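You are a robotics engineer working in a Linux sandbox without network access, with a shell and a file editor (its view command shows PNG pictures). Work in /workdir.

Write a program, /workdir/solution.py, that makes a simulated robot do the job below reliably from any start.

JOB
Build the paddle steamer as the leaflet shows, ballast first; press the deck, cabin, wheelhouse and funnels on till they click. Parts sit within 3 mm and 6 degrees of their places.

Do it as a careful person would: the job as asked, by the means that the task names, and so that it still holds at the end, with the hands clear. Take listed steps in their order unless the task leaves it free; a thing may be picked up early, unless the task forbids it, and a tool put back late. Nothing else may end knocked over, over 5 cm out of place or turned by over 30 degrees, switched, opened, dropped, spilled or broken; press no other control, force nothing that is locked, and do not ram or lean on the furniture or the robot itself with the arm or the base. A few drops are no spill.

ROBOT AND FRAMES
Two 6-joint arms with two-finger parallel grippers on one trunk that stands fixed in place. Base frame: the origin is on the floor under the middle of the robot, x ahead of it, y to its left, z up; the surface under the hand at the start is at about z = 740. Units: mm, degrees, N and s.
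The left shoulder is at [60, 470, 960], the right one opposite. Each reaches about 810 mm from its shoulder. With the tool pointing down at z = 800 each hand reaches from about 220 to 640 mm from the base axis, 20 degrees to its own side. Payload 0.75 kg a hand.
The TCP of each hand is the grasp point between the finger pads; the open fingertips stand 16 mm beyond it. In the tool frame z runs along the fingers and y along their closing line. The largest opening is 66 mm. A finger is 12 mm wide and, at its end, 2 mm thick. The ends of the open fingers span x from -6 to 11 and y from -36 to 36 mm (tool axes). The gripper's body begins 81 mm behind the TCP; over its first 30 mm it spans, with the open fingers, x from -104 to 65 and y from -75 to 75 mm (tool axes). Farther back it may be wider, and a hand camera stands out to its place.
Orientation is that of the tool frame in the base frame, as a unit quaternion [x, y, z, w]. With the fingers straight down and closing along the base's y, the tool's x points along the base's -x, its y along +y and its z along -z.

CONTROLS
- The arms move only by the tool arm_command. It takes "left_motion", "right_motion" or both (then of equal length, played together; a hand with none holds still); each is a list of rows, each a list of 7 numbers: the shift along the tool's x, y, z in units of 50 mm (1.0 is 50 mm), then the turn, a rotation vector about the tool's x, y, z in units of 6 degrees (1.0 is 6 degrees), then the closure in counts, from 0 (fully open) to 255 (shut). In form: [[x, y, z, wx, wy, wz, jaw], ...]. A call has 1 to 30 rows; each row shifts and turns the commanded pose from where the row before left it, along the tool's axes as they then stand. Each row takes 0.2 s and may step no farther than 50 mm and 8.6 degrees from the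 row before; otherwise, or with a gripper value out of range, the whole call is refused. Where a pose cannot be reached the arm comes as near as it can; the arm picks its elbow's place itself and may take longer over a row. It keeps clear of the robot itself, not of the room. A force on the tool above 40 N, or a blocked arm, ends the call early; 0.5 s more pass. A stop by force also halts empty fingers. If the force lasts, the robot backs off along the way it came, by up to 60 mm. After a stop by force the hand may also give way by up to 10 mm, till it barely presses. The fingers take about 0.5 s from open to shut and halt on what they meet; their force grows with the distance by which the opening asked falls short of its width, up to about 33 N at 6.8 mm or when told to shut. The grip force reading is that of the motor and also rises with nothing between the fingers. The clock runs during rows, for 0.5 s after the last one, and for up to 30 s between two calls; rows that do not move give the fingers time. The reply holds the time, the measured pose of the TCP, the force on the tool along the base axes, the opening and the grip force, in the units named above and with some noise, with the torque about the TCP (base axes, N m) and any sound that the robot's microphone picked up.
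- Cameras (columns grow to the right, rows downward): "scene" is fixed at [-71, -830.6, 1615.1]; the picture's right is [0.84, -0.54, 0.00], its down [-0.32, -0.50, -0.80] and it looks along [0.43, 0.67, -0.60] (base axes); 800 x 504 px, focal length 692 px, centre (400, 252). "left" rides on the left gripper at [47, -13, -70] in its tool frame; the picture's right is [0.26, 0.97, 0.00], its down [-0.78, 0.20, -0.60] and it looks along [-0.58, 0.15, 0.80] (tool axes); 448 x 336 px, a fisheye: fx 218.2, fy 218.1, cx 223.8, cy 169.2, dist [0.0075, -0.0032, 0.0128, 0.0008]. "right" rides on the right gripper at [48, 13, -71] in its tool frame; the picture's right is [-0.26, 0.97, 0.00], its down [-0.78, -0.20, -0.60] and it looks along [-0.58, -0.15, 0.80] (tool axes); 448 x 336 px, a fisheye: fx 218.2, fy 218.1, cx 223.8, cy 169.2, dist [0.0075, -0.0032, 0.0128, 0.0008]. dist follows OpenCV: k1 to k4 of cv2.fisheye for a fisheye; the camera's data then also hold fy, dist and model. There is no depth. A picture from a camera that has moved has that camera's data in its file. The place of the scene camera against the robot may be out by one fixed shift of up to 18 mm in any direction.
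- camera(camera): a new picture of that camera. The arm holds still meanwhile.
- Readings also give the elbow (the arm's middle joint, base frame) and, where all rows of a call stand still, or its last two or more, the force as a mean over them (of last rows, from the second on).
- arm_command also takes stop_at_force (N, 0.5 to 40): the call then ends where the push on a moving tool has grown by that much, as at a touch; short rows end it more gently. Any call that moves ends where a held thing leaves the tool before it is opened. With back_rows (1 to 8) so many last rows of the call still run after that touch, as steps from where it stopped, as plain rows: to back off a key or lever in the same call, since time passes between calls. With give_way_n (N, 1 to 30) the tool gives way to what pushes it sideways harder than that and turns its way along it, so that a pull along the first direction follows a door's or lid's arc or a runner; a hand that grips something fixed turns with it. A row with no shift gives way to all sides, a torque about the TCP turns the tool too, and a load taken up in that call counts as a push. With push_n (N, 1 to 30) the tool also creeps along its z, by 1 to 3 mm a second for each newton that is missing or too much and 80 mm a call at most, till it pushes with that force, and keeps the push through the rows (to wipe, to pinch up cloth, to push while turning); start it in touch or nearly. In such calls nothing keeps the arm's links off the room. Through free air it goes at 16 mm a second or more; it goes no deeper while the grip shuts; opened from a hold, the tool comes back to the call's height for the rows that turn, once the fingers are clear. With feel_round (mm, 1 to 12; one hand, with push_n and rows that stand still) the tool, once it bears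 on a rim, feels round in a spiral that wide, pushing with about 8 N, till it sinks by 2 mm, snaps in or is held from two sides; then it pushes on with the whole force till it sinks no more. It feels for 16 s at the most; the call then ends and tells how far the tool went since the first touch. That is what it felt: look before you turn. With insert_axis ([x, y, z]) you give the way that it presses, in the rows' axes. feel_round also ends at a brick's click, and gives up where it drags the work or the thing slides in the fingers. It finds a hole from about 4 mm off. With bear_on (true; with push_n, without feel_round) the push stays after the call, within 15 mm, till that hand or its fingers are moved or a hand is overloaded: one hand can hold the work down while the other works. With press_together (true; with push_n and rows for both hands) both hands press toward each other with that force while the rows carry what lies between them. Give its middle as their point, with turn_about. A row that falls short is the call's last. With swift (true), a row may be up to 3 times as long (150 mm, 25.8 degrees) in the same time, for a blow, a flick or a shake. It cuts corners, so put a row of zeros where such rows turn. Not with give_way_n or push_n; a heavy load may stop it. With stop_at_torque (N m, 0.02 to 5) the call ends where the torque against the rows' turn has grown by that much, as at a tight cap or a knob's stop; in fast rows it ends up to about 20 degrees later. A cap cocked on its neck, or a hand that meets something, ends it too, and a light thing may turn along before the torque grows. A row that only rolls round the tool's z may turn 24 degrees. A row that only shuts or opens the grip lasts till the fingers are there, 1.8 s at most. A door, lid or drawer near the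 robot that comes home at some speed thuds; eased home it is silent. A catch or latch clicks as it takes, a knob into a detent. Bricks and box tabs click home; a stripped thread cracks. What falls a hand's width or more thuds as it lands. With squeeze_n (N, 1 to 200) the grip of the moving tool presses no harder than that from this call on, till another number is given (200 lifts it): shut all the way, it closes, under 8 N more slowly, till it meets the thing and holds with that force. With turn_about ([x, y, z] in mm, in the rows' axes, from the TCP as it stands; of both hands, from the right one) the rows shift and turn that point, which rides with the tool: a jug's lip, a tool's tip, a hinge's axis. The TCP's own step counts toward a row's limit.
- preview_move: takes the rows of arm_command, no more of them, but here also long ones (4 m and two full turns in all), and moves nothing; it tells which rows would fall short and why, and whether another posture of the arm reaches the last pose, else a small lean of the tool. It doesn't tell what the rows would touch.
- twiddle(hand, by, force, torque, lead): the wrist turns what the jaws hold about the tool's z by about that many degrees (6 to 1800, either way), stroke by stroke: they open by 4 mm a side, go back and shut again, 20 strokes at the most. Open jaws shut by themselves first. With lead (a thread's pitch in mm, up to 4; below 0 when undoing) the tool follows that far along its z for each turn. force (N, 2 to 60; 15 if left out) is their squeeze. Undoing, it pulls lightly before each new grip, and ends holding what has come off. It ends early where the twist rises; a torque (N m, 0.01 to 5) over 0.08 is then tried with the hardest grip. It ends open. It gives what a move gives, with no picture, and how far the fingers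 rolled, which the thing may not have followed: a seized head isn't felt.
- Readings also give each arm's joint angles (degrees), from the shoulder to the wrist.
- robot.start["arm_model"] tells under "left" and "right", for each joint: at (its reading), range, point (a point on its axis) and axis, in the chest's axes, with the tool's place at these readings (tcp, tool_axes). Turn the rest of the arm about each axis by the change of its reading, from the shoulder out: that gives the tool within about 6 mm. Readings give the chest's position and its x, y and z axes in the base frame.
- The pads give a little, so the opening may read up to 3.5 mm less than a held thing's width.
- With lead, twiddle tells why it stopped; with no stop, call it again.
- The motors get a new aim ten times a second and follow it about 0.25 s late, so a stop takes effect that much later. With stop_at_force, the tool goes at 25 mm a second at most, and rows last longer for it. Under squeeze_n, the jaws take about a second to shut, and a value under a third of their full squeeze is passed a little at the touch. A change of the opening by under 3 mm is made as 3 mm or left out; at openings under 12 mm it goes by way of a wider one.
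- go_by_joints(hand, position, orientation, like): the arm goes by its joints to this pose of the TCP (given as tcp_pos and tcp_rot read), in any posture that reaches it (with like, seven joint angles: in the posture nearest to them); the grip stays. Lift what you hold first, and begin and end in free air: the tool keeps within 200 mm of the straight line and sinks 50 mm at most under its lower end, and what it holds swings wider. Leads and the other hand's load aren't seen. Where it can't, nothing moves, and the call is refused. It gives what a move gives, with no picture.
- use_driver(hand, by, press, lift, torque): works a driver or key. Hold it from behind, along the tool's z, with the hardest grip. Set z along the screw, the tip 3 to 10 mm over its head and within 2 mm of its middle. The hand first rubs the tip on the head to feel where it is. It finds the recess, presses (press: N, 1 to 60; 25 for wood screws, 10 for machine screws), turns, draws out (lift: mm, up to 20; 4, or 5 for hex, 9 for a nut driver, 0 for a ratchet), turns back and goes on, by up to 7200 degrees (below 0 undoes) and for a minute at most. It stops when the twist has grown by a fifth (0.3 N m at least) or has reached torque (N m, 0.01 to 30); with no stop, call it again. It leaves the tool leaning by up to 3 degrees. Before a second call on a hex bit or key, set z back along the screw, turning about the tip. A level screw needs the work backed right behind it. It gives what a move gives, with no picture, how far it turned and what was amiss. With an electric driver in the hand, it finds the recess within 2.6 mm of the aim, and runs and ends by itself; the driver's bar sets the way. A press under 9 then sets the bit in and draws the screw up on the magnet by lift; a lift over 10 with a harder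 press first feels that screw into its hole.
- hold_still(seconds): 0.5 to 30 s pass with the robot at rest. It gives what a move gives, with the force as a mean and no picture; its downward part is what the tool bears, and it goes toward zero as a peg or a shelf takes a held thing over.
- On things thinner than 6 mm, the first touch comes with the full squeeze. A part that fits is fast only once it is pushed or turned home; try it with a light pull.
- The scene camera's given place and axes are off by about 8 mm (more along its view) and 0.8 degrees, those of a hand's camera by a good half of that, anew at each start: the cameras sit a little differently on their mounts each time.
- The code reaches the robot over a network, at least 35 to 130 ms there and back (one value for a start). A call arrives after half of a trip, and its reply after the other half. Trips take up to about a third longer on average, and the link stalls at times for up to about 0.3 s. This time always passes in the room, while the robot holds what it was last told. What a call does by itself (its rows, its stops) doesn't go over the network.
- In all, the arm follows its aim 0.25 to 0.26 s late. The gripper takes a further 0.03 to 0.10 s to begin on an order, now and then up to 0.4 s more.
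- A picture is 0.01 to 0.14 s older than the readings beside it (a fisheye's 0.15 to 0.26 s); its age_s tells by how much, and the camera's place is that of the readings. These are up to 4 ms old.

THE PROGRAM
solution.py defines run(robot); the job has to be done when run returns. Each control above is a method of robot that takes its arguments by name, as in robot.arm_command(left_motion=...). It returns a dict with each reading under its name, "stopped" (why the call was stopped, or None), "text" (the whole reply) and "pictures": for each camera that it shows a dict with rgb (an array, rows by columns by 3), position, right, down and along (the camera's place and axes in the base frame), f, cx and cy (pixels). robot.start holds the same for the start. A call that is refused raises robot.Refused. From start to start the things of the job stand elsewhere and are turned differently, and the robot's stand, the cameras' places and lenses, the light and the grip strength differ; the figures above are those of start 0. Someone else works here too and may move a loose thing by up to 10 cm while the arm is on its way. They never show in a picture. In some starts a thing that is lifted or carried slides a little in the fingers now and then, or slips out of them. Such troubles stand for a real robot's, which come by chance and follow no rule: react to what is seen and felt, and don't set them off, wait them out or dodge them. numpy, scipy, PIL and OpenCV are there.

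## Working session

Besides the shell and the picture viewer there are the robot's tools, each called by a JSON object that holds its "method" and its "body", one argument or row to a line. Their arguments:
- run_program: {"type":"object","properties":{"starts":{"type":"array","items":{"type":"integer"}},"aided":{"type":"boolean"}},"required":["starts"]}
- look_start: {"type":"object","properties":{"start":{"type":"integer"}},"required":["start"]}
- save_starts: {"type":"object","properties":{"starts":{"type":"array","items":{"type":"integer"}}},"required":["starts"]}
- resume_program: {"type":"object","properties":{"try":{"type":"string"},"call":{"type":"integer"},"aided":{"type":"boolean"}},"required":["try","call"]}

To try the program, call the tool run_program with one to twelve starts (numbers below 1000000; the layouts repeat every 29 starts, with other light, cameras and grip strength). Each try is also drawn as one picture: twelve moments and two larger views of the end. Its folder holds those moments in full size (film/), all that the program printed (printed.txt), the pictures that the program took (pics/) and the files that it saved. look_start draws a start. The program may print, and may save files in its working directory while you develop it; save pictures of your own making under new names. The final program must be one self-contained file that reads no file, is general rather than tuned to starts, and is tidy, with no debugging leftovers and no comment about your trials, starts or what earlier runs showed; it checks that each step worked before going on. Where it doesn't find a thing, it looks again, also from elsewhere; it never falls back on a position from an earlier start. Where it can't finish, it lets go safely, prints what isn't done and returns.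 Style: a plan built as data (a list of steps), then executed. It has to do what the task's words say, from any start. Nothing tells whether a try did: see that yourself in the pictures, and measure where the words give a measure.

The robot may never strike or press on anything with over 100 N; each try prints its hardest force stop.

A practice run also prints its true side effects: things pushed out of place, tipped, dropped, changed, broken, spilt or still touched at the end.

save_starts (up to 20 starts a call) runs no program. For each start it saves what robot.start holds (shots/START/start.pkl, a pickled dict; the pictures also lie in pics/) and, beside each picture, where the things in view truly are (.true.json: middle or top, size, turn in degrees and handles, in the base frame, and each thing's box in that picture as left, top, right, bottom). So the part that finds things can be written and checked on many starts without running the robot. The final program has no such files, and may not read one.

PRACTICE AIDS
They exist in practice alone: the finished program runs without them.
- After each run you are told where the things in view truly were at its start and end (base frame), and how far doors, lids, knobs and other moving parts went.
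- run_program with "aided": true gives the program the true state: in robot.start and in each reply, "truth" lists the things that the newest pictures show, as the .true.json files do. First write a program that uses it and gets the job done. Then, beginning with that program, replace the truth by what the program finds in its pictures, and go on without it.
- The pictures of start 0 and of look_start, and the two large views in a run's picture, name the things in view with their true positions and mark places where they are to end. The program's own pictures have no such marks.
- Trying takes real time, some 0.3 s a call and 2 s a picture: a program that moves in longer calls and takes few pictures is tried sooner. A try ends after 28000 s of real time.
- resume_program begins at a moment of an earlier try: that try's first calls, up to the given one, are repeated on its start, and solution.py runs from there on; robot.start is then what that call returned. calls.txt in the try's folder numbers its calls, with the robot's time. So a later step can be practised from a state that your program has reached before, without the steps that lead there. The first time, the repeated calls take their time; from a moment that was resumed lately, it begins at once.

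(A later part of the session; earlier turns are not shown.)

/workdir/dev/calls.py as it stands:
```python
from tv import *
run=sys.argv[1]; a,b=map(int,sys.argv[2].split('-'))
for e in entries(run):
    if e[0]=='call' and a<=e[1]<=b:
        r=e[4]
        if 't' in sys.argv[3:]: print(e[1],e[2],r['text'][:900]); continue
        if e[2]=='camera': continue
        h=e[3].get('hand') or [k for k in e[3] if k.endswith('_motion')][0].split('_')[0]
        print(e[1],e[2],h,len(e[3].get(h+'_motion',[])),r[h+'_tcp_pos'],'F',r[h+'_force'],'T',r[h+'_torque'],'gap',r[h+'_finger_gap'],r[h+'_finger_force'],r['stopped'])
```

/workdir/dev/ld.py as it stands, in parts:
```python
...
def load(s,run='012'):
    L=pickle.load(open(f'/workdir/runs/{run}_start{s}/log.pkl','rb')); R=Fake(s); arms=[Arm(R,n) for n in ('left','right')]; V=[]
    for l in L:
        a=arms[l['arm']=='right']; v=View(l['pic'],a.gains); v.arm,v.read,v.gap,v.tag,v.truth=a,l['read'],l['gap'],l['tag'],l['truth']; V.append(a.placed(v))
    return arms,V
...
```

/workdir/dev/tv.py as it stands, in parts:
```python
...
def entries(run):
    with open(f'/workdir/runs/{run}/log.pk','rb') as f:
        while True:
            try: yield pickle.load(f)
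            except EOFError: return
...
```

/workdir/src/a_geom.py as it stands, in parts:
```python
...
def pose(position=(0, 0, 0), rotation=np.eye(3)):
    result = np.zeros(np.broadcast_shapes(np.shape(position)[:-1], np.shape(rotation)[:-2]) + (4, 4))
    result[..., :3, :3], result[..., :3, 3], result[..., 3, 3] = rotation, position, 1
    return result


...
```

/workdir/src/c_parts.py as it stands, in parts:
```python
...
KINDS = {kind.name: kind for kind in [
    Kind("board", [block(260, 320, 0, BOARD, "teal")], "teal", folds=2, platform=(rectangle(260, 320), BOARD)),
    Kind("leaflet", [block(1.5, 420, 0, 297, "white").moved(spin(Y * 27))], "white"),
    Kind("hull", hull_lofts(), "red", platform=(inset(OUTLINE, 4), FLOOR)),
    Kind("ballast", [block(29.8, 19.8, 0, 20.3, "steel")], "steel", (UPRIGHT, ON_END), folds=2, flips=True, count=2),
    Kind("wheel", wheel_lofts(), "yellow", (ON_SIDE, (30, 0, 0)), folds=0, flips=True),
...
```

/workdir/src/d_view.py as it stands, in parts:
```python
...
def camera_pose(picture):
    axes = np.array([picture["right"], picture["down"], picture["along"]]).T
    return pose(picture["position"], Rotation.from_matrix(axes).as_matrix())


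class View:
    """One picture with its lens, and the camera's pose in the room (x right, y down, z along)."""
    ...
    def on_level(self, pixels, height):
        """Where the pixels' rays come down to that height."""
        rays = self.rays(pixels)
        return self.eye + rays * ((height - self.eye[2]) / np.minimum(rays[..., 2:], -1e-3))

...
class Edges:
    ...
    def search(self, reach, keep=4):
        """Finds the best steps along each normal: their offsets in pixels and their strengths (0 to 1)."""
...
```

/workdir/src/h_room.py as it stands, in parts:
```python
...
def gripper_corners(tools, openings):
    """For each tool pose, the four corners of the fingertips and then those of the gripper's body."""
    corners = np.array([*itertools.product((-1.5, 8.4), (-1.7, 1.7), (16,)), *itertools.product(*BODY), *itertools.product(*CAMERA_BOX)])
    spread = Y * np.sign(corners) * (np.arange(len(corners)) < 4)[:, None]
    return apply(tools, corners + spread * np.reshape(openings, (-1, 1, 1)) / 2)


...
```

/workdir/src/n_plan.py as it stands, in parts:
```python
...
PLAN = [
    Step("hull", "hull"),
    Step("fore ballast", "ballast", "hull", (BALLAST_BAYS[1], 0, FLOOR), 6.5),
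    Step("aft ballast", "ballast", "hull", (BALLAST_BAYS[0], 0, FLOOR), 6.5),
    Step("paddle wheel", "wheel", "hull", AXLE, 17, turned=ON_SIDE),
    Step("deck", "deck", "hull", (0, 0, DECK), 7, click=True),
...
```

View /workdir/v/m.png

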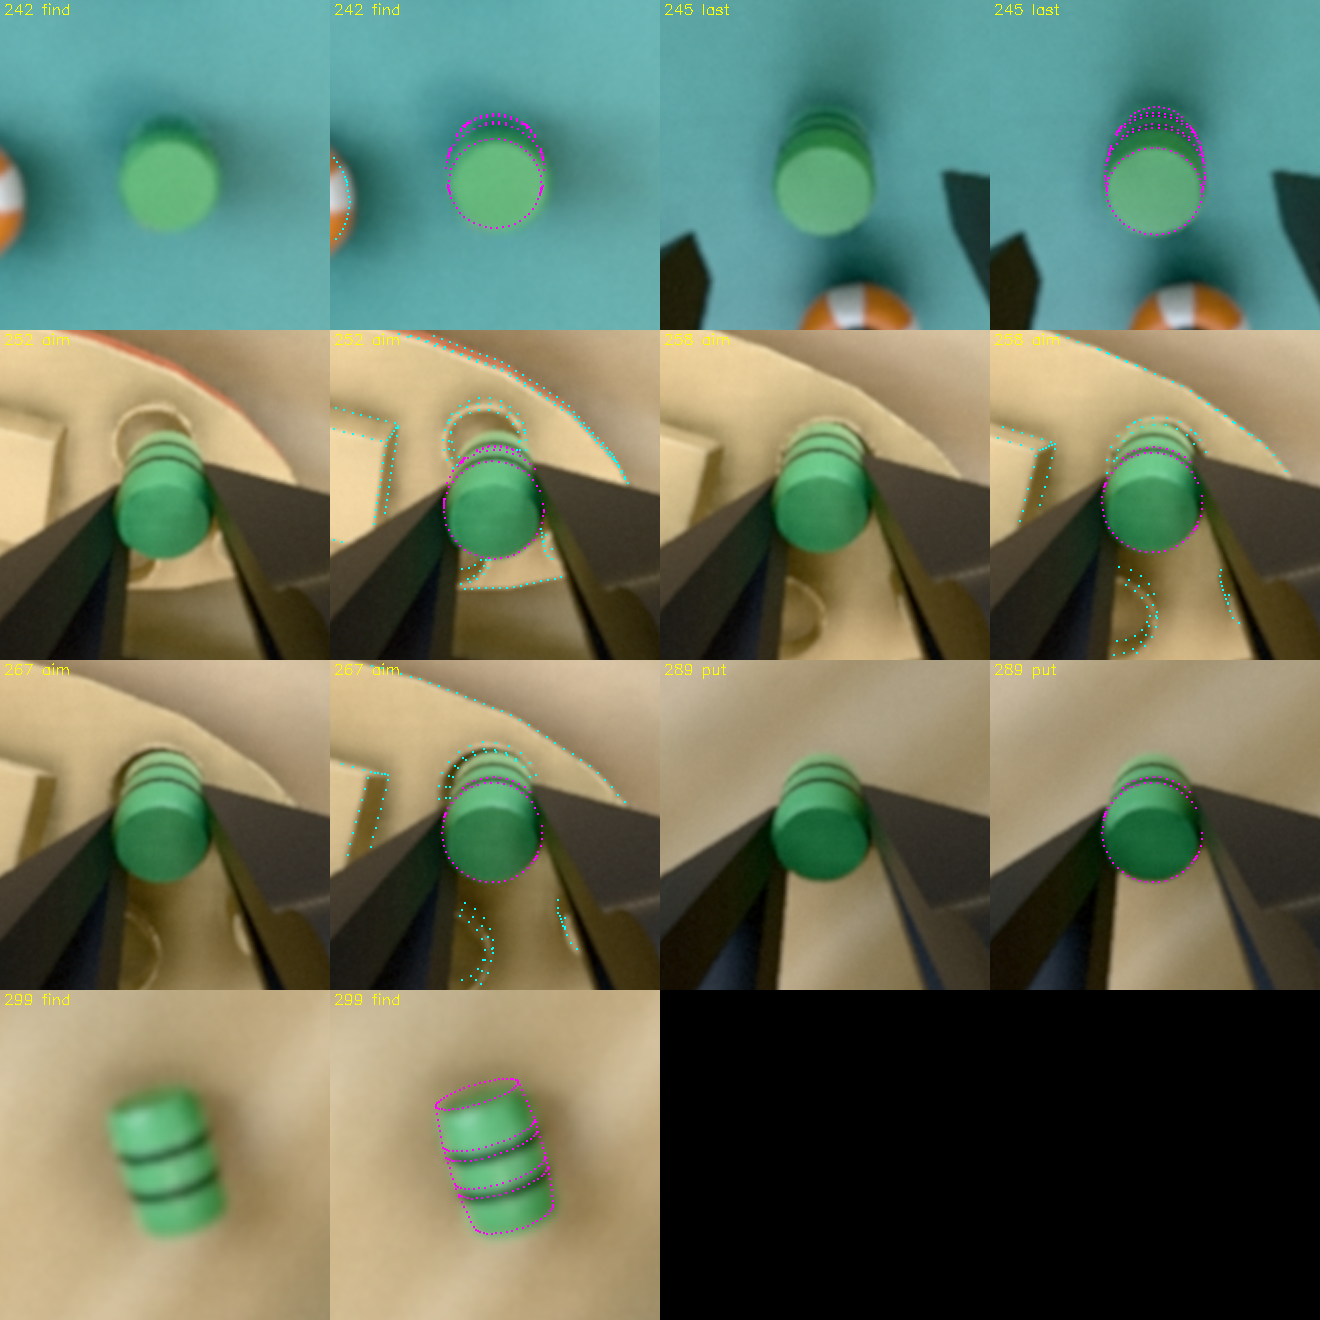

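```bash
cd /workdir/dev; export OMP_NUM_THREADS=1 OPENBLAS_NUM_THREADS=1; python - <<'E'
from tv import *
import glob
rows=[]
for run in sorted(os.listdir('/workdir/runs')):
    if run[:3] not in('014','015','016') or not os.path.exists(f'/workdir/runs/{run}/log.pk'): continue
    for e in entries(run):
        if e[0]=='trace' and e[2]=='held':
            k=e[6]; rows.append((run,e[1],e[3],k['q'],k['firm'],k['loose']))
print(len(rows))
for r in rows:
    if r[3][1]>r[3][0]+0.035 and r[0]!='016_start10': print(r[0],r[1],r[2],r[3],r[5])
for name in KINDS:
    a=[r for r in rows if r[2]==name]
    if a: print(name,len(a),'q',np.percentile([r[3][0] for r in a],[0,10,50]),'loose med',np.median([r[5] for r in a],0),'sd',np.std([r[5] for r in a],0))
E
python calls.py 016_start10 290-292 t | cut -c1-700; python calls.py 016_start10 309-311 t | cut -c1-600; ls ../runs/016_start10 | grep -v cp | head -20
```

```text
333
014_start14 63 hull [0.48 0.72] [ 0.24 -0.11  0.79  2.93 -0.33  1.36]
014_start14 85 ballast [0.34 0.4 ] [ 0.1  -0.12  1.26 -0.02 -1.02  0.39]
014_start14 255 barrel [0.42 0.47] [ 0.01  0.04 -0.38 -0.33 -5.83  0.07]
014_start19 60 hull [0.43 0.9 ] [-0.45  1.13 -0.06 -6.82 -0.52  1.64]
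014_start19 103 ballast [0.41 0.44] [-0.66 -0.03  1.89  0.97 -1.14 -0.03]
014_start19 108 ballast [0.42 0.46] [-0.58 -0.04  1.8   0.65 -0.54 -0.44]
014_start19 198 barrel [0.42 0.47] [-0.12 -0.05  1.19 -0.5  -4.95 -0.08]
014_start19 220 barrel [0.38 0.46] [-1.1  -0.01  1.71 -0.58 -4.69 -0.06]
014_start19 323 funnel [0.62 0.67] [-1.38 -0.26  2.27 -0.35 -2.84  0.06]
014_start19 340 funnel [0.6  0.67] [-0.69 -0.24  2.66 -0.02  0.46  0.2 ]
014_start19 372 funnel [0.5  0.55] [-1.96 -0.17  1.24 -0.1  -0.09 -0.05]
014_start19 408 funnel [0.42 0.47] [ 0.42 -0.26  2.09  0.51  0.89  0.04]
014_start19 486 funnel top [0.35 0.41] [-2.2   0.    0.5   0.47 -4.56  0.06]
014_start19 490 funnel top [0.42 0.48] [-0.77 -0.21  1.95 -0.56  4.73  0.06]
014_start19 499 funnel top [0.42 0.46] [-0.43 -0.08  0.49 -0.1  -1.03  0.03]
014_start19 520 funnel top [0.37 0.41] [  0.37  -0.1   -2.79   0.47 -10.67  -0.04]
014_start19 553 funnel top [0.37 0.43] [-0.76  0.1   2.55  1.05  1.8   0.15]
014_start19 558 funnel top [0.43 0.5 ] [-0.8  -0.28  2.73 -0.66  8.8   0.01]
014_start19 629 pennant [0.47 0.61] [-1.26  0.3   2.64 -1.38  8.33  0.74]
014_start19 648 pennant [0.51 0.55] [-0.02  0.02  0.96  0.41  2.22  0.02]
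014_start2 60 hull [0.22 0.5 ] [-2.14 -0.16  2.23 -4.24 -1.01  1.1 ]
014_start8 63 hull [0.24 0.75] [-0.46  0.29  0.81 -5.49 -0.22 -1.13]
014_start8 161 deck [0.34 0.46] [ 1.47 -0.32  2.88  2.57  0.55  2.67]
014_start8 205 barrel [0.27 0.32] [-1.14 -0.14  1.16 -0.46  0.04  0.09]
014_start8 285 lifebuoy [0.39 0.45] [-1.61 -0.25  1.58  0.19 -4.69 -0.21]
016_start14 149 ballast [0.3  0.41] [-1.34 -0.14 -0.16  0.4  -2.59  0.02]
016_start14 328 barrel [0.41 0.44] [-0.54 -0.1   2.13 -0.42  0.14 -0.01]
016_start14 332 barrel [0.38 0.42] [-0.51 -0.08  2.14 -0.41  0.32 -0.04]
016_start14 463 funnel [0.54 0.63] [-0.41 -0.28  2.81 -0.51  1.64  0.02]
016_start14 532 funnel [0.56 0.61] [-0.09 -0.2   1.98 -0.38  0.29  0.02]
016_start14 591 wheelhouse [0.44 0.48] [-0.77  0.24  0.14 -0.55 -0.92  0.06]
016_start16 87 hull [0.38 0.85] [-0.63 -0.72  2.08  4.14  0.12 -0.36]
016_start16 117 ballast [0.5  0.53] [-1.13  0.18  1.04  3.1   2.56  1.32]
016_start16 299 barrel [0.35 0.38] [-0.58 -0.11  2.05 -0.61  0.73 -0.07]
016_start16 327 lifebuoy [0.43 0.47] [-1.19 -0.12  1.31  0.48 -3.2   0.05]
016_start2 87 hull [0.27 0.47] [-2.36 -0.    1.22 -3.08 -1.34  0.97]
016_start2 181 wheel [0.24 0.64] [-0.12  0.35  8.55 -1.28 -0.26 -0.43]
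016_start2 267 barrel [0.12 0.37] [ 1.5  -0.1   1.91  0.01 -0.5  -0.26]
016_start2 473 cabin [0.68 0.74] [ 0.11  0.    3.49 -0.34 -1.31 -0.08]
016_start2 532 funnel [0.45 0.63] [-1.57 -0.2   3.14 -0.42 -2.93 -0.01]
016_start2 630 funnel [0.37 0.44] [-1.98 -0.28  0.38  0.48 -0.23 -0.17]
016_start2 715 mast [0.41 0.49] [ 1.55  0.03 -2.71  0.36 -0.83 -0.07]
016_start3 83 hull [0.3  0.62] [-0.15 -0.2   1.    3.96 -0.33  0.15]
016_start3 109 ballast [0.19 0.26] [ 2.19 -0.3  -0.71 -0.22  3.43 -0.47]
016_start3 115 ballast [0.19 0.34] [ 1.33 -0.89 -1.79 -2.79  2.17 -2.44]
016_start3 124 ballast [0.23 0.3 ] [-1.96  0.13  2.    1.03 -2.92  0.94]
016_start3 146 ballast [0.34 0.41] [-1.75  0.54  1.46  2.33 -3.56  1.98]
016_start3 344 barrel [0.36 0.41] [-1.38 -0.08  1.32 -0.13  0.82  0.18]
016_start3 436 cabin [0.38 0.75] [ 0.29  0.05  4.91 -0.5   0.39 -0.19]
016_start8 273 barrel [0.32 0.36] [-0.9  -0.15  0.89 -0.47 -0.19 -0.01]
016_start8 519 wheelhouse [0.48 0.56] [ 0.1   0.18 -0.49  0.44 -1.13  0.11]
016_start8 525 wheelhouse [0.48 0.55] [-0.31  0.2   0.13 -0.31 -0.73 -0.26]
hull 10 q [0.22 0.23 0.4 ] loose med [-0.3  -0.04  0.91 -1.11 -0.33  0.82] sd [0.98 0.47 1.13 3.97 0.41 0.93]
ballast 47 q [0.19 0.24 0.34] loose med [-0.03  0.01  0.12  0.49 -0.77 -0.06] sd [0.95 0.2  1.11 0.97 2.66 0.75]
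wheel 18 q [0.24 0.58 0.64] loose med [ 0.01  0.22 -0.15  0.04 -0.27  0.09] sd [0.64 0.1  2.19 0.37 2.33 0.27]
deck 30 q [0.34 0.38 0.41] loose med [ 0.03  0.17 -0.16 -0.08 -0.06 -0.02] sd [0.66 0.16 0.69 0.57 0.51 0.53]
barrel 61 q [0.12 0.3  0.41] loose med [-0.18 -0.03  0.77 -0.34  0.24 -0.02] sd [0.7  0.12 1.28 0.6  2.71 0.3 ]
lifebuoy 71 q [0.39 0.43 0.47] loose med [-0.38  0.01  0.63  0.29 -2.8   0.08] sd [0.5  0.09 0.62 0.6  3.2  0.12]
cabin 13 q [0.38 0.5  0.7 ] loose med [ 0.02  0.05 -0.03 -0.04 -0.03 -0.05] sd [0.34 0.07 1.59 0.28 0.39 0.19]
funnel 42 q [0.31 0.41 0.53] loose med [-0.4  -0.18  0.94 -0.06  0.09  0.02] sd [0.66 0.09 0.91 0.35 1.35 0.19]
wheelhouse 16 q [0.44 0.46 0.54] loose med [ 0.17  0.14  0.14 -0.12 -0.81  0.01] sd [0.47 0.12 0.55 0.36 0.95 0.24]
mast 4 q [0.4  0.4  0.45] loose med [ 0.89  0.01 -0.05  0.66 -0.55 -0.04] sd [0.7  0.07 1.22 0.53 0.54 0.06]
funnel top 14 q [0.34 0.35 0.4 ] loose med [ 0.26 -0.09 -1.36  0.18  0.39  0.04] sd [0.93 0.15 1.94 1.54 8.05 0.25]
pennant 7 q [0.   0.28 0.51] loose med [-0.02  0.14  0.31  0.31  0.43  0.02] sd [0.86 0.26 1.6  0.89 3.91 0.52]
290 go_by_joints time: 550.0
left_tcp_pos: [290.4, 445.8, 948.8]
left_tcp_rot: [0.516, 0.856, -0.019, -0.017]
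left_force: [-0.3, -0.4, -0.8]
left_torque: [0.01, -0.04, -0.02]
left_finger_gap: 46.2
left_finger_force: 0.0
left_joint angles: [5.0, -18.0, 0.0, 130.6, 1.2, 70.1, -57.7]
left_elbow: [24.1, 472.9, 1264.1]
right_tcp_pos: [274.5, -264.2, 799.1]
right_tcp_rot: [0.954, -0.181, 0.209, 0.118]
right_force: [-0.7, -0.9, -0.3]
right_torque: [0.06, 0.01, -0.01]
right_finger_gap: 18.4
right_finger_force: 32.6
right_joint angles: [61.6, 16.7, 0.0, 131.3, -39.7, 45.6, -65.4]
right_elbow: [127.9, -344.1, 1230.1]
chest position: [-0.1, -0.0, 960.0]
chest axes: [[1.0, 0.0, 0.0], [0.0, 1.0, 0.0], [0.0, 0.0, 1.0]]
291 arm_command time: 550.8
left_tcp_pos: [290.4, 445.8, 948.8]
left_tcp_rot: [0.516, 0.856, -0.019, -0.017]
left_force: [0.1, 0.3, -0.5]
left_torque: [0.02, -0.02, -0.03]
left_finger_gap: 46.2
left_finger_force: 0.1
left_joint angles: [5.0, -18.0, 0.0, 130.6, 1.2, 70.1, -57.7]
left_elbow: [24.1, 472.9, 1264.1]
right_tcp_pos: [275.2, -263.1, 799.2]
right_tcp_rot: [0.954, -0.178, 0.21, 0.115]
right_force: [-0.5, -0.3, 1.9]
right_torque: [-0.03, 0.03, 0.0]
right_finger_gap: 18.4
right_finger_force: 32.5
right_joint angles: [61.6, 16.7, 0.0, 131.3, -39.9, 45.3, -65.4]
right_elbow: [127.9, -344.1, 1230.1]
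right hand out of reach, approached as far as the arm can: row 1 (row 1: the arm would meet the robot's body; short by 10.0 mm and 1.0 degrees)
right joints allow a turn about the tool's z of: [0.0, -110.0]
chest position: [-0.1, -0.0, 960.0]
chest axes: [[1.0, 0.0, 0.0], [0.0, 1.0, 0.0], [0.0, 0.0, 1.0]]
292 arm_command time: 553.9
left_tcp_pos: [290.4, 445.8, 948.8]
left_tcp_rot: [0.516, 0.856, -0.019, -0.017]
left_force: [-0.8, 0.0, -0.5]
left_torque: [-0.03, 0.0, -0.02]
left_finger_gap: 46.2
left_finger_force: 0.0
left_joint angles: [5.0, -18.0, 0.0, 130.6, 1.2, 70.1, -57.7]
left_elbow: [24.1, 472.9, 1264.1]
right_tcp_pos: [274.4, -264.0, 798.7]
right_tcp_rot: [0.954, -0.179, 0.208, 0.117]
right_force: [0.5, 0.9, 0.9]
right_torque: [-0.04, 0.06, -0.03]
right_finger_gap: 18.4
right_finger_force: 32.7
right_joint angles: [61.6, 16.6, 0.0, 131.4, -39.7, 45.4, -65.5]
right_elbow: [127.9, -344.1, 1230.1]
right hand out of reach, approached as far as the arm can: row 12 (row 12: the arm would meet the robot's body; short by 5.0 mm and 1.0 degrees)
right joints allow a turn about the tool's z of: [0.0, -110.0]
chest position: [-0.1, -0.0, 960.0]
chest axes: [[1.0, 0.0, 0.0], [0.0, 1.0, 0.0], [0.0, 0.0, 1.0]
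309 go_by_joints time: 582.7
left_tcp_pos: [290.4, 445.8, 948.9]
left_tcp_rot: [0.516, 0.856, -0.019, -0.016]
left_force: [0.3, 0.8, -0.4]
left_torque: [0.0, 0.02, -0.02]
left_finger_gap: 46.2
left_finger_force: 0.0
left_joint angles: [5.0, -18.0, 0.0, 130.6, 1.2, 70.1, -57.7]
left_elbow: [24.1, 472.9, 1264.1]
right_tcp_pos: [209.2, -207.4, 844.0]
right_tcp_rot: [0.896, -0.255, 0.341, 0.125]
right_force: [-1.0, 0.8, 6.5]
right_torque: [-0.12, 0.18, -0.02]
right_finger_gap: 42.2
right_finger_force: 0.6
right_joint angles: [83.3, 19.3, 0.0, 121.5, -39.2, 68.9, -40.5]
right_elbow: [78.1, -316.1, 1224.1]
chest position: [-0.1, -0.0, 960.0]
chest axes: [[1.0, 0.0, 0.0], [0.0, 1.0, 0.0], [0.0, 0.0, 1.0]]
310 arm_command time: 583.5
left_tcp_pos: [290.4, 445.8, 948.9]
left_tcp_rot: [0.516, 0.856, -0.019, -0.016]
left_force: [0.8, 0.2, 0.4]
left_torque: [0.01, 0.05, 0.0]
left_finger_gap: 46.2
left_finger_force: 0.1
left_joint angles: [5.0, -18.0, 0.0, 130.6, 1.2, 70.1, -57.7]
left_elbow: [24.1, 472.9, 1264.1]
right_tcp_pos: [209.9, -206.8, 842.7]
right_tcp_rot: [0.898, -0.251, 0.341, 0.122]
right_force: [-6.9, 2.1, 21.6]
right_torque: [-0.43, 0.56, -0.19]
right_finger_gap: 42.5
right_finger_force: 2.0
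right_joint angles: [83.3, 19.3, 0.0, 121.8, -39.6, 68.2, -40.5]
right_elbow: [78.1, -316.1, 1224.1]
right hand out of reach, approached as far as the arm can: row 1 (row 1: the arm would meet the robot's body; short by 3.0 mm and 0.0 degrees)
right joints allow a turn about the tool's z of: [10.0, -30.0]
chest position: [-0.1, -0.0, 960.0]
chest axes: [[1.0, 0.0, 0.0], [0.0, 1.0, 0.0], [0.0, 0.0, 1.0]]
311 arm_command time: 585.0
left_tcp_pos: [290.4, 445.8, 948.9]
left_tcp_rot: [0.516, 0.856, -0.019, -0.016]
left_force: [-0.8, 0.0, 0.0]
left_torque: [0.03, 0.0, -0.02]
left_finger_gap: 46.2
left_finger_force: 0.1
left_joint angles: [5.0, -18.0, 0.0, 130.6, 1.2, 70.1, -57.7]
left_elbow: [24.1, 472.9, 1264.1]
right_tcp_pos: [200.8, -216.6, 847.2]
right_tcp_rot: [0.901, -0.25, 0.327, 0.14]
right_force: [-2.4, 4.0, 19.5]
right_torque: [-0.32, 0.25, -0.07]
right_finger_gap: 41.8
right_finger_force: 0.0
right_joint angles: [83.7, 17.7, 0.0, 122.8, -36.8, 69.6, -42.7]
right_elbow: [75.9, -323.1, 1228.0]
right joints allow a turn about the tool's z of: [10.0, -30.0]
chest position: [-0.1, -0.0, 960.0]
chest axes: [[1.0, 0.0, 0.0], [0.0, 1.0, 0.0], [0.0, 0.0, 1.0]]
calls.txt
film
film.png
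log.pk
pics
printed.txt
solution.py
trace.txt
```

View /workdir/start0/pics/000_scene.png

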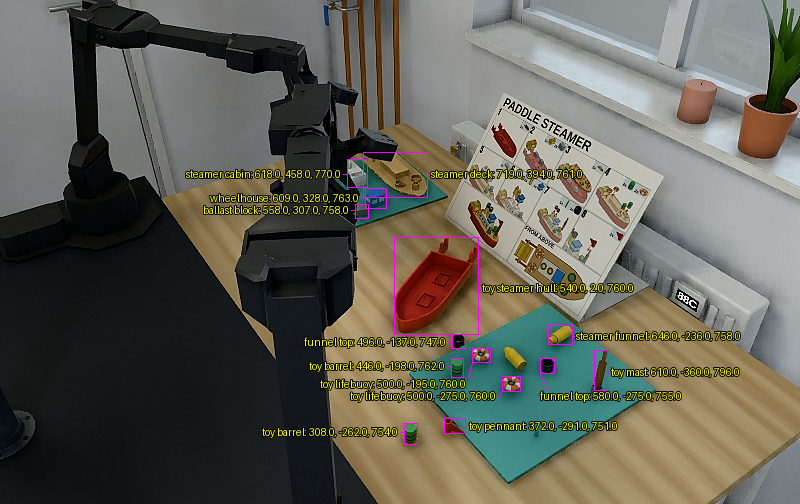

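```bash
cd /workdir/dev; export OMP_NUM_THREADS=1 OPENBLAS_NUM_THREADS=1; python - <<'E'
from tv import *
c=json.load(open('/workdir/start0/pics/000_scene.json'))
c['rgb']=np.zeros((504,800,3)); v=View(c); v.frame=camera_pose(c)
for z in (800,833,850):
    print(z,v.on_level(np.array([[160,210],[245,325],[345,470],[140,178.],[60,240]]),z))
for p,q in (([275.2,-263.1,799.2],[0.954,-0.178,0.21,0.115]),([209.9,-206.8,842.7],[0.898,-0.251,0.341,0.122])):
    T=pose(p,Rotation.from_quat(q).as_matrix()); print(T[:3,:3]); C=gripper_corners(T[None],np.array([42.]))[0]
    print(C[C[:,0]<200])
import re
for run in sorted(os.listdir('/workdir/runs')):
    if not os.path.exists(f'/workdir/runs/{run}/log.pk'): continue
    n=[(e[1],re.findall(r"the arm would [^;]*|\(hand on[^)]*",e[4].get('text',''))) for e in entries(run) if e[0]=='call' and ('would meet' in e[4].get('text','') or 'out of reach' in e[4].get('text',''))]
    print(run,len(n),n[:4])
E
```

```text
800 [[ 170.56  497.33  800.  ]
 [ 182.64   58.36  800.  ]
 [ 184.11 -293.37  800.  ]
 [ 173.15  655.65  800.  ]
 [ -33.28  497.01  800.  ]]
833 [[ 160.78  443.56  833.  ]
 [ 172.37   22.37  833.  ]
 [ 173.78 -315.12  833.  ]
 [ 163.26  595.48  833.  ]
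 [ -34.81  443.26  833.  ]]
850 [[ 155.74  415.87  850.  ]
 [ 167.08    3.83  850.  ]
 [ 168.46 -326.33  850.  ]
 [ 158.17  564.48  850.  ]
 [ -35.59  415.57  850.  ]]
[[ 0.85 -0.39  0.36]
 [-0.29 -0.91 -0.29]
 [ 0.44  0.14 -0.89]]
[[ 133.28  -96.8   945.98]
 [ 186.93 -140.67  814.08]
 [  75.04 -233.31  967.7 ]
 [ 128.69 -277.18  835.8 ]]
[[ 0.64 -0.53  0.55]
 [-0.37 -0.84 -0.39]
 [ 0.67  0.05 -0.74]]
[[  56.49  -15.55  938.78]
 [ 138.58  -73.67  828.85]
 [ -23.56 -142.2   945.97]
 [  58.52 -200.32  836.03]
 [ 164.93  -77.64 1052.57]
 [  84.88 -204.29 1059.76]
 [ 166.96 -262.41  949.82]
 [ 199.46 -148.78  914.01]
 [ 156.76 -216.32  917.85]
 [ 167.23 -223.74  903.83]
 [ 190.13 -235.43  952.86]]
013_start14 0 []
013_start8 0 []
014_start14 0 []
014_start19 0 []
014_start2 0 []
014_start8 0 []
015_start19 0 []
016_start10 11 [(288, ["the arm would meet the robot's body"]), (291, ["the arm would meet the robot's body"]), (292, ["the arm would meet the robot's body"]), (307, ["the arm would meet the robot's body"])]
016_start14 0 []
016_start16 0 []
016_start2 10 [(265, ["the arm would meet the robot's body"]), (266, ["the arm would meet the robot's body"]), (269, ["the arm would meet the robot's body"]), (294, ["the arm would meet the robot's body"])]
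016_start3 0 []
016_start8 0 []
```

```bash
cd /workdir/dev; export OMP_NUM_THREADS=1 OPENBLAS_NUM_THREADS=1; python - <<'E'
from tv import *
import re
for run in ('016_start2','016_start10'):
  for e in entries(run):
    if e[0]=='call' and 'would meet' in e[4].get('text',''):
        r=e[4]; a=re.search(r'(left|right) hand out of reach',r['text']).group(1)
        T=pose(r[a+'_tcp_pos'],Rotation.from_quat(r[a+'_tcp_rot']).as_matrix()); C=gripper_corners(T[None],np.array([42.]))[0]
        d=np.maximum(C[:,0]-170,C[:,2]-833); i=d.argmin()
        print(run,e[1],a,T[:3,3],T[:3,2],T[:3,0],'corner',i,C[i],re.search(r'short by [^)]*',r['text']).group(0))
E
grep -n "" ../runs/016_start2/trace.txt | sed -n '/== port barrel/,/== port lifebuoy/p' | cut -c1-170 | head -50
```

```text
016_start2 265 right [ 234.4 -256.2  840.1] [ 0.58 -0.56 -0.59] [-0.38  0.45 -0.81] corner 17 [ 141.9  -217.15  816.71] short by 8.0 mm and 0.0 degrees
016_start2 266 right [ 234.6 -256.1  839.2] [ 0.59 -0.56 -0.59] [-0.39  0.45 -0.81] corner 17 [ 141.94 -217.5   815.71] short by 18.0 mm and 1.0 degrees
016_start2 269 right [ 234.5 -256.1  836.8] [ 0.58 -0.56 -0.59] [-0.39  0.45 -0.81] corner 17 [ 141.83 -217.41  813.49] short by 8.0 mm and 0.0 degrees
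016_start2 294 right [ 290.2 -334.4  845.6] [ 0.51 -0.51 -0.69] [ 0.46 -0.51  0.73] corner 7 [ 146.42 -291.36  823.74] short by 6.0 mm and 0.0 degrees
016_start2 298 right [ 289.7 -336.8  843.6] [ 0.52 -0.51 -0.69] [ 0.46 -0.51  0.73] corner 7 [ 145.59 -294.95  821.62] short by 10.0 mm and 0.0 degrees
016_start2 299 right [ 290.6 -333.6  843.5] [ 0.52 -0.51 -0.69] [ 0.46 -0.52  0.72] corner 7 [ 146.8  -290.82  821.26] short by 3.0 mm and 0.0 degrees
016_start2 608 right [ 294.1 -291.6  780.5] [ 0.58 -0.56 -0.59] [-0.39  0.45 -0.8 ] corner 9 [ 168.02 -270.14  773.08] short by 13.0 mm and 1.0 degrees
016_start2 609 right [ 294.1 -290.7  781.3] [ 0.58 -0.55 -0.59] [-0.39  0.45 -0.8 ] corner 9 [ 168.01 -269.3   773.86] short by 20.0 mm and 0.0 degrees
016_start2 612 right [ 293.6 -291.1  781.8] [ 0.58 -0.56 -0.59] [-0.39  0.45 -0.8 ] corner 9 [ 167.58 -269.19  774.68] short by 25.0 mm and 1.0 degrees
016_start2 615 right [ 293.7 -291.3  782. ] [ 0.58 -0.56 -0.59] [-0.4   0.44 -0.8 ] corner 9 [ 167.65 -269.46  775.35] short by 23.0 mm and 1.0 degrees
016_start10 288 right [ 275.4 -263.5  799.5] [ 0.36 -0.3  -0.88] [ 0.85 -0.29  0.44] corner 7 [ 128.83 -276.92  836.09] short by 4.0 mm and 0.0 degrees
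016_start10 291 right [ 275.2 -263.1  799.2] [ 0.36 -0.29 -0.89] [ 0.85 -0.29  0.44] corner 7 [ 128.69 -277.18  835.8 ] short by 10.0 mm and 1.0 degrees
016_start10 292 right [ 274.4 -264.   798.7] [ 0.36 -0.3  -0.89] [ 0.85 -0.29  0.44] corner 7 [ 128.01 -277.51  835.96] short by 5.0 mm and 1.0 degrees
016_start10 307 right [ 209.1 -207.2  842.7] [ 0.54 -0.4  -0.74] [ 0.64 -0.37  0.67] corner 5 [139.18 -73.35 828.63] short by 5.0 mm and 0.0 degrees
016_start10 310 right [ 209.9 -206.8  842.7] [ 0.55 -0.39 -0.74] [ 0.64 -0.37  0.67] corner 5 [138.58 -73.67 828.85] short by 3.0 mm and 0.0 degrees
016_start10 322 right [ 202.4 -196.4  847.3] [ 0.55 -0.38 -0.75] [ 0.65 -0.38  0.66] corner 5 [130.77 -63.18 836.16] short by 10.0 mm and 0.0 degrees
016_start10 325 right [ 207.4 -196.5  844.3] [ 0.56 -0.35 -0.75] [ 0.65 -0.37  0.67] corner 5 [132.89 -64.81 833.88] short by 6.0 mm and 0.0 degrees
016_start10 341 right [ 209.3 -205.2  842.7] [ 0.54 -0.4  -0.74] [ 0.64 -0.38  0.67] corner 5 [140.45 -70.74 829.23] short by 5.0 mm and 0.0 degrees
016_start10 344 right [ 211.2 -204.9  842.2] [ 0.55 -0.39 -0.74] [ 0.64 -0.37  0.67] corner 5 [139.72 -71.8  828.95] short by 11.0 mm and 0.0 degrees
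016_start10 356 right [ 203.  -198.   846.9] [ 0.55 -0.37 -0.75] [ 0.65 -0.38  0.66] corner 5 [131.05 -64.95 835.89] short by 8.0 mm and 0.0 degrees
016_start10 359 right [ 207.7 -197.7  843.6] [ 0.56 -0.36 -0.74] [ 0.65 -0.36  0.67] corner 5 [132.96 -66.22 832.23] short by 7.0 mm and 0.0 degrees
87:249 487s == port barrel cpu[35.80]
88:257 505s find barrel score[1.23 1.05]
89:260 511s last barrel score[1.32] moved[-1.2 0.3 -0.3 -0.0 -0.2 -0.1] cost[5.97] tilt[37.46]
90:263 515s grip barrel gap[18.40] width[20.20] miss[0.3 0.5 -1.2 0.0 -0.0 0.0] shut[-0.1 0.0 -0.1 -0.0 -0.0 -0.0]
91:267 525s held barrel q[0.12 0.37] firm[0.1 0.0 0.1 -0.0 -0.1 0.0] loose[1.5 -0.1 1.9 0.0 -0.5 -0.3]
92:267 525s put barrel tilt[52.02] at[240.0 -260.0 740.0]
93:270 533s down  miss[1.0 2.7 62.3 0.6 -0.3 -0.1]
94:272 536s == port barrel cpu[37.27]
95:278 549s find barrel score[1.05]
96:284 560s find barrel score[1.28 1.27]
97:288 574s last barrel score[1.13] moved[-1.7 -0.1 0.2 0.0 0.3 0.4] cost[8.03] tilt[44.98]
98:292 580s grip barrel gap[18.50] width[20.20] miss[-0.6 0.1 -1.8 -0.4 0.2 -0.0] shut[-0.4 0.0 -0.1 -0.0 -0.1 -0.0]
99:296 589s held barrel q[0.42 0.42] firm[0.0 0.0 -0.1 -0.0 -0.1 -0.0] loose[0.2 0.1 -0.5 -0.0 -0.4 -0.2]
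100:296 589s put barrel tilt[45.15] at[300.0 -340.0 740.0]
101:299 597s down  miss[-1.3 0.2 75.9 0.6 0.0 -0.3]
102:301 600s == port barrel cpu[39.32]
103:306 611s find barrel score[1.27 1.21]
104:312 622s find barrel score[1.30 1.21]
105:315 628s last barrel score[1.28] moved[-0.3 -1.1 -0.4 0.2 -0.1 -0.0] cost[7.80] tilt[37.49]
106:318 632s grip barrel gap[18.40] width[20.20] miss[1.4 -0.2 -0.7 0.1 -0.1 -0.0] shut[0.5 -0.1 -1.2 -0.0 0.2 0.0]
107:322 642s held barrel q[0.47 0.47] firm[-0.1 -0.1 -0.2 0.0 0.3 -0.0] loose[0.1 -0.1 -0.6 -0.0 0.2 -0.0]
108:322 642s put barrel tilt[52.64] at[340.0 -460.0 740.0]
109:325 647s down  miss[0.9 -0.7 0.8 -0.3 -0.5 -0.0]
110:327 650s == port barrel cpu[41.46]
111:332 661s find barrel score[1.21 1.14]
112:335 666s last barrel score[1.06] moved[0.4 -0.6 0.0 0.0 0.1 0.7] cost[0.41] tilt[0.05]
113:339 671s grip barrel gap[18.50] width[20.20] miss[0.9 -0.0 1.0 0.1 0.3 -0.2] shut[-0.4 -0.6 -0.2 0.2 -0.1 0.1]
114:343 685s boat deck q[0.52] length[1008.33] moved[0.0 1.8 -1.6 0.2 -0.0 -0.1] z[0.14]
115:343 685s held barrel q[0.38 0.37] firm[0.1 -0.1 -0.0 -0.1 0.2 0.0] loose[0.4 -0.0 -0.5 -0.4 -1.1 -0.0]
116:343 685s aim port barrel off[0.7 -1.5 31.8 0.2 -0.3 0.4]
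117:349 692s boat deck q[0.50] length[1061.38] moved[0.3 0.1 -0.2 0.1 -0.0 -0.1] z[-0.09]
118:349 692s held barrel q[0.43 0.42] firm[0.1 -0.1 -0.0 -0.1 0.2 0.0] loose[0.1 -0.1 -0.0 -0.3 0.2 0.0]
119:349 692s aim port barrel off[0.1 -0.5 11.6 -0.1 -0.2 0.2]
120:352 697s over  off[-0.4 -1.0 11.3]
121:353 699s in  off[-0.1 -0.2 2.7] want[1.60]
122:354 701s seat  off[0.2 0.7 0.5]
123:357 704s boat deck q[0.54] length[1012.10] moved[0.0 0.3 0.4 -0.1 -0.0 0.2] z[0.33]
124:357 704s check port barrel score[1.23] off[-0.7 0.4 0.0 -0.2 0.5 -0.0]
125:357 704s == starboard barrel cpu[43.54]
126:362 714s find barrel score[1.20]
127:365 719s last barrel score[1.05] moved[0.6 0.0 -0.1 -0.0 0.1 0.1] cost[0.37] tilt[0.06]
128:369 724s grip barrel gap[18.50] width[20.20] miss[1.1 0.4 -0.1 -0.1 0.0 0.1] shut[0.4 -0.2 -0.1 0.0 0.2 -0.1]
129:373 738s boat deck q[0.51] length[611.10] moved[-0.2 0.1 -0.7 0.0 -0.2 -0.0] z[-0.36]
130:373 738s held barrel q[0.41 0.40] firm[0.6 -0.1 0.1 -0.1 0.1 0.0] loose[1.1 0.0 -0.7 0.3 -2.0 -0.0]
131:373 738s aim starboard barrel off[0.9 -0.2 30.5 -0.0 -0.1 -0.1]
132:376 741s boat deck q[0.53] length[542.99] moved[-0.0 0.1 0.3 0.1 0.1 0.0] z[-0.07]
133:376 741s held barrel q[0.44 0.42] firm[0.6 -0.1 0.2 -0.1 0.0 0.0] loose[0.7 -0.0 -0.4 0.2 -3.5 -0.0]
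134:376 741s aim starboard barrel off[-0.0 -0.3 11.2 0.1 -0.3 -0.0]
135:376 741s over  off[-0.0 -0.3 11.2]
136:377 743s in  off[0.3 -0.2 3.2] want[1.60]
```

```bash
cd /workdir/dev; export OMP_NUM_THREADS=1 OPENBLAS_NUM_THREADS=1; cat > st.py <<'E'
"""st.py PREFIX... : insertion statistics"""
from tv import *
from collections import defaultdict
D=defaultdict(lambda:defaultdict(list))
for run in sorted(os.listdir('/workdir/runs')):
    if not any(run.startswith(p) for p in sys.argv[1:]) or not os.path.exists(f'/workdir/runs/{run}/log.pk'): continue
    kind=None; lastpress=None
    for e in entries(run):
        if e[0]!='trace': continue
        tag,k=e[2],e[6]
        if tag=='==': kind=next((s.kind for s in PLAN if s.name==e[3]),None)
        d=D[kind]
        if tag=='over': d['over'].append(np.hypot(*k['off'][:2]))
        if tag=='in': d['in'].append(k['off'][2]-k['want']); d['inxy'].append(np.hypot(*k['off'][:2]))
        if tag=='seat': d['seat'].append(k['off'][2])
        if tag=='press': lastpress=k
        if tag=='check':
            d['score'].append(k['score']); d['cxy'].append(np.hypot(*k['off'][:2])); d['cz'].append(k['off'][2]); d['ctilt'].append(np.hypot(*k['off'][3:5]))
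            if lastpress: d['push'].append(lastpress['push']); d['F'].append(lastpress['F'][2]); d['went'].append(lastpress['went'][2]); lastpress=None
        if tag=='last': d['last'].append(k['score']); d['lastz'].append(k['moved'][2])
        if tag=='grip': d['gap'].append(k['gap']-k['width'])
        if tag=='boat': d['boatq'].append(k['q'])
for kind,d in D.items():
    print(f'{kind}:',' '.join(f'{a}[{np.min(v):.2f} {np.median(v):.2f} {np.max(v):.2f}]'.replace('0.','.') for a,v in d.items() if len(v)))
E
python st.py 016_start8 016_start14 016_start2 016_start16 016_start3 014 015
```

```text
Traceback (most recent call last):
  File "/workdir/dev/st.py", line 19, in <module>
    if lastpress: d['push'].append(lastpress['push']); d['F'].append(lastpress['F'][2]); d['went'].append(lastpress['went'][2]); lastpress=None
                                   ~~~~~~~~~^^^^^^^^
KeyError: 'push'
```

```bash
cd /workdir/dev; export OMP_NUM_THREADS=1 OPENBLAS_NUM_THREADS=1; python st.py 016_start8 016_start14 016_start2 016_start16 016_start3; for s in 8 14 2 16 3 10; do grep -h "MISHAP" ../runs/016_start$s/trace.txt | cut -c1-90 | head -4; done; sed -n '/== fore ballast/,/== aft ballast/p' ../runs/016_start3/trace.txt | cut -c1-160 | head -50
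```

```text
hull: last[1.40 1.53 1.57] lastz[-.29 -.01 .79] gap[-.30 -.20 .00]
ballast: last[1.24 1.33 1.42] lastz[-.50 -.09 .59] gap[-.70 -.60 -.60] boatq[.64 .79 .94] over[.14 .67 3.03] in[-1.59 .98 5.55] inxy[.16 .76 3.56] seat[-.31 .79 1.50] score[1.34 1.44 1.51] cxy[.32 .61 .80] cz[-.36 .44 1.02] ctilt[.17 1.03 2.79]
wheel: last[1.48 1.55 1.58] lastz[.10 .61 .85] gap[-2.00 -1.80 -1.70] boatq[.58 .67 .80] over[.16 .65 1.29] in[-.39 .22 1.65] inxy[.34 .98 2.17] seat[-.58 .39 1.07] score[1.44 1.48 1.54] cxy[.47 .53 .83] cz[-.51 .04 .55] ctilt[.68 1.35 2.34]
deck: last[.98 1.11 1.52] lastz[-.03 .59 1.54] gap[-.50 -.20 -.10] boatq[.00 .00 .67] over[.19 .41 1.19] in[.09 1.62 4.79] inxy[.29 1.00 1.60] seat[.75 1.48 2.95] score[.98 1.00 1.13] cxy[.02 .02 .03] cz[-.05 -.03 -.00] ctilt[.11 .16 .21] push[25.00 3.00 3.00] F[21.60 27.00 32.80] went[-1.81 -1.61 -1.39]
barrel: last[.99 1.14 1.32] lastz[-.67 -.10 .40] gap[-1.90 -1.70 -1.60] boatq[.29 .44 .55] over[.21 .40 1.49] in[-.36 .60 2.95] inxy[.04 .45 1.78] seat[-.52 .68 1.42] score[.90 1.03 1.24] cxy[.14 .53 .94] cz[.01 .10 .24] ctilt[.20 .58 .82]
lifebuoy: last[1.28 1.38 1.42] lastz[-.15 .21 1.17] gap[-1.90 -1.55 -1.10] boatq[.31 .42 .50] over[.20 .57 1.68] in[-2.81 .50 2.70] inxy[.15 .85 2.19] seat[.82 1.58 2.11] score[.89 1.10 1.17] cxy[.09 .65 1.60] cz[.09 .29 .81] ctilt[.44 1.04 1.71]
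cabin: last[1.54 1.67 1.71] lastz[.74 1.16 1.61] gap[-.80 -.70 -.60] boatq[.23 .45 .56] over[.06 .46 1.20] in[-2.36 .22 2.34] inxy[.58 .68 1.18] seat[1.12 2.57 3.68] score[1.55 1.59 1.61] cxy[.07 .13 .19] cz[.09 .18 .30] ctilt[.12 .20 .44] push[15.00 25.00 3.00] F[11.40 23.80 29.10] went[-2.28 -1.50 -.63]
funnel: last[-.09 1.40 1.59] lastz[-.74 -.26 1.77] gap[-1.50 -1.40 -.90] boatq[.37 .46 .56] over[.15 .44 1.05] in[-.59 .88 2.09] inxy[.16 .50 2.18] seat[.90 1.75 3.19] score[.40 1.08 1.51] cxy[.11 .40 .64] cz[-.49 -.13 .05] ctilt[.25 .47 .66] push[1.00 1.00 1.00] F[7.70 8.80 1.50] went[-1.07 -.99 -.68]
wheelhouse: last[1.24 1.34 1.40] lastz[-.54 .20 .52] gap[-2.10 -1.90 -1.40] boatq[.36 .42 .48] over[.14 .77 3.67] in[-2.46 2.18 5.19] inxy[.23 .82 2.47] seat[1.17 1.70 2.48] score[1.30 1.44 1.62] cxy[.33 .58 .69] cz[-.48 .04 .14] ctilt[.63 .78 .84] push[2.00 3.00 3.00] F[22.40 28.60 3.90] went[-2.27 -1.61 -1.01]
mast: last[.88 .88 .88] lastz[.21 .21 .21] gap[-1.00 -1.00 -1.00] boatq[.31 .33 .35] over[.83 .83 .83] in[-.83 -.83 -.83] inxy[.32 .32 .32] seat[1.65 1.65 1.65] score[.97 .97 .97] cxy[1.07 1.07 1.07] cz[-.03 -.03 -.03] ctilt[.80 .80 .80]
funnel top: last[1.58 1.58 1.59] lastz[-.50 -.41 -.33] gap[-2.00 -1.90 -1.80] boatq[.41 .43 .46] over[1.03 1.14 1.24] in[-.65 .11 .87] inxy[.39 1.18 1.97] seat[-1.30 -.98 -.66] score[.96 .98 1.00] cxy[.35 .37 .40] cz[-.90 -.79 -.68] ctilt[.65 1.12 1.59]
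pennant: last[1.47 1.47 1.47] lastz[.65 .65 .65] gap[-.50 -.50 -.50] boatq[.29 .30 .31] over[.32 .32 .32] in[1.23 1.23 1.23] inxy[.12 .12 .12] seat[.82 .82 .82] score[1.35 1.35 1.35] cxy[1.12 1.12 1.12] cz[.35 .35 .35] ctilt[.56 .56 .56]
420 800s MISHAP the funnel is not where it was 
659 1215s MISHAP no mast was found 
736 1283s MISHAP no mast was found 
745 1322s MISHAP no mast was found 
763 1347s MISHAP the left camera cannot look there 
763 1347s MISHAP the left camera cannot look there 
763 1347s MISHAP the left camera cannot look there 
143 268s MISHAP the fore ballast does not go on 
702 1232s MISHAP no mast was found 
287 544s MISHAP the port barrel does not go on 
314 590s MISHAP the fingers missed the barrel 
327 616s MISHAP the right arm was stopped: stopped in row 1 (right hand): the force on the
348 655s MISHAP the fingers missed the barrel 
93 190s == fore ballast cpu[23.79]
99 204s find ballast score[1.40 1.19]
102 210s last ballast score[1.36] moved[-0.8 0.5 -0.5 -0.2 -0.2 0.1] cost[1.16] tilt[0.04]
105 214s grip ballast gap[19.20] width[19.80] miss[0.1 -0.2 1.2 -0.0 0.1 0.1] shut[-0.7 0.2 -0.3 -0.0 -0.2 -0.0]
109 223s boat hull q[0.85] length[384.13] moved[-0.1 1.7 0.1 -0.5 -0.4 -0.0] z[-0.35]
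109 223s held ballast q[0.19 0.26] firm[-0.1 -0.1 0.4 0.0 -0.8 0.0] loose[2.2 -0.3 -0.7 -0.2 3.4 -0.5]
109 223s aim fore ballast off[-1.1 -7.1 28.7 -3.0 0.5 0.2]
115 230s boat hull q[0.82] length[355.82] moved[-0.1 0.3 -0.2 0.0 0.0 0.0] z[-0.51]
115 230s held ballast q[0.19 0.34] firm[0.1 0.1 -0.2 0.1 0.2 0.1] loose[1.3 -0.9 -1.8 -2.8 2.2 -2.4]
115 230s aim fore ballast off[-0.1 -3.1 11.6 -2.2 2.7 2.5]
118 234s over  off[-0.2 -1.0 12.7]
119 236s in  off[0.2 -3.4 7.1] want[1.50]
124 242s boat hull q[0.79] length[351.73] moved[-1.1 3.6 0.0 0.2 -0.0 -1.0] z[-0.47]
124 242s held ballast q[0.23 0.30] firm[-0.1 -0.1 0.0 -0.0 0.1 -0.0] loose[-2.0 0.1 2.0 1.0 -2.9 0.9]
124 242s aim fore ballast off[1.6 -2.8 7.4 2.3 -1.2 -0.0]
127 246s over  off[0.1 -2.1 9.6]
128 248s in  off[0.7 -1.5 4.5] want[1.50]
133 254s boat hull q[0.80] length[352.81] moved[-1.1 2.7 0.3 0.0 -0.2 -1.0] z[-0.15]
133 254s held ballast q[0.37 0.38] firm[-0.2 0.1 0.1 0.0 -0.2 0.2] loose[-0.4 0.1 0.7 0.6 -0.4 0.9]
133 254s aim fore ballast off[0.9 -2.7 10.0 0.2 0.2 0.8]
136 258s over  off[0.0 -0.7 10.5]
137 260s in  off[2.0 -2.9 4.6] want[1.50]
139 261s boat hull q[0.81] length[360.46] moved[-0.0 1.7 -0.0 0.1 0.1 -0.3] z[-0.19]
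139 261s held ballast q[0.34 0.35] firm[0.3 0.0 -0.1 0.0 0.7 0.1] loose[0.6 -0.2 -0.7 -0.2 1.4 -0.2]
139 261s aim fore ballast off[0.2 -2.2 9.6 -0.8 -0.0 0.4]
142 266s over  off[-0.5 1.5 9.8]
143 268s in  off[-0.5 -0.5 4.6] want[1.50]
143 268s MISHAP the fore ballast does not go on 
143 268s == fore ballast cpu[25.93]
146 277s boat hull q[0.89] length[477.09] moved[-1.1 1.2 -0.1 0.2 2.0 -0.7] z[-0.26]
146 277s held ballast q[0.34 0.41] firm[-0.1 0.3 -0.4 0.2 0.1 0.4] loose[-1.7 0.5 1.5 2.3 -3.6 2.0]
146 277s aim fore ballast off[1.4 -0.9 27.9 -3.3 0.7 -1.2]
151 282s boat hull q[0.86] length[441.24] moved[0.4 -0.5 -0.1 -0.2 -0.5 0.0] z[-0.37]
151 282s held ballast q[0.45 0.43] firm[-0.2 0.1 0.3 0.1 -0.2 0.1] loose[-0.4 0.2 0.8 0.9 0.1 0.1]
151 282s aim fore ballast off[-0.5 0.7 9.3 -0.2 0.7 0.0]
154 287s over  off[0.2 -0.9 9.2]
155 288s in  off[0.6 -0.0 1.6] want[1.50]
156 290s seat  off[0.8 -0.5 1.5]
159 293s boat hull q[0.81] length[521.45] moved[0.3 -0.4 0.0 0.3 0.6 0.1] z[-0.35]
159 293s check fore ballast score[1.34] off[0.5 0.2 0.5 1.9 0.3 0.2]
159 293s == aft ballast cpu[27.06]
```

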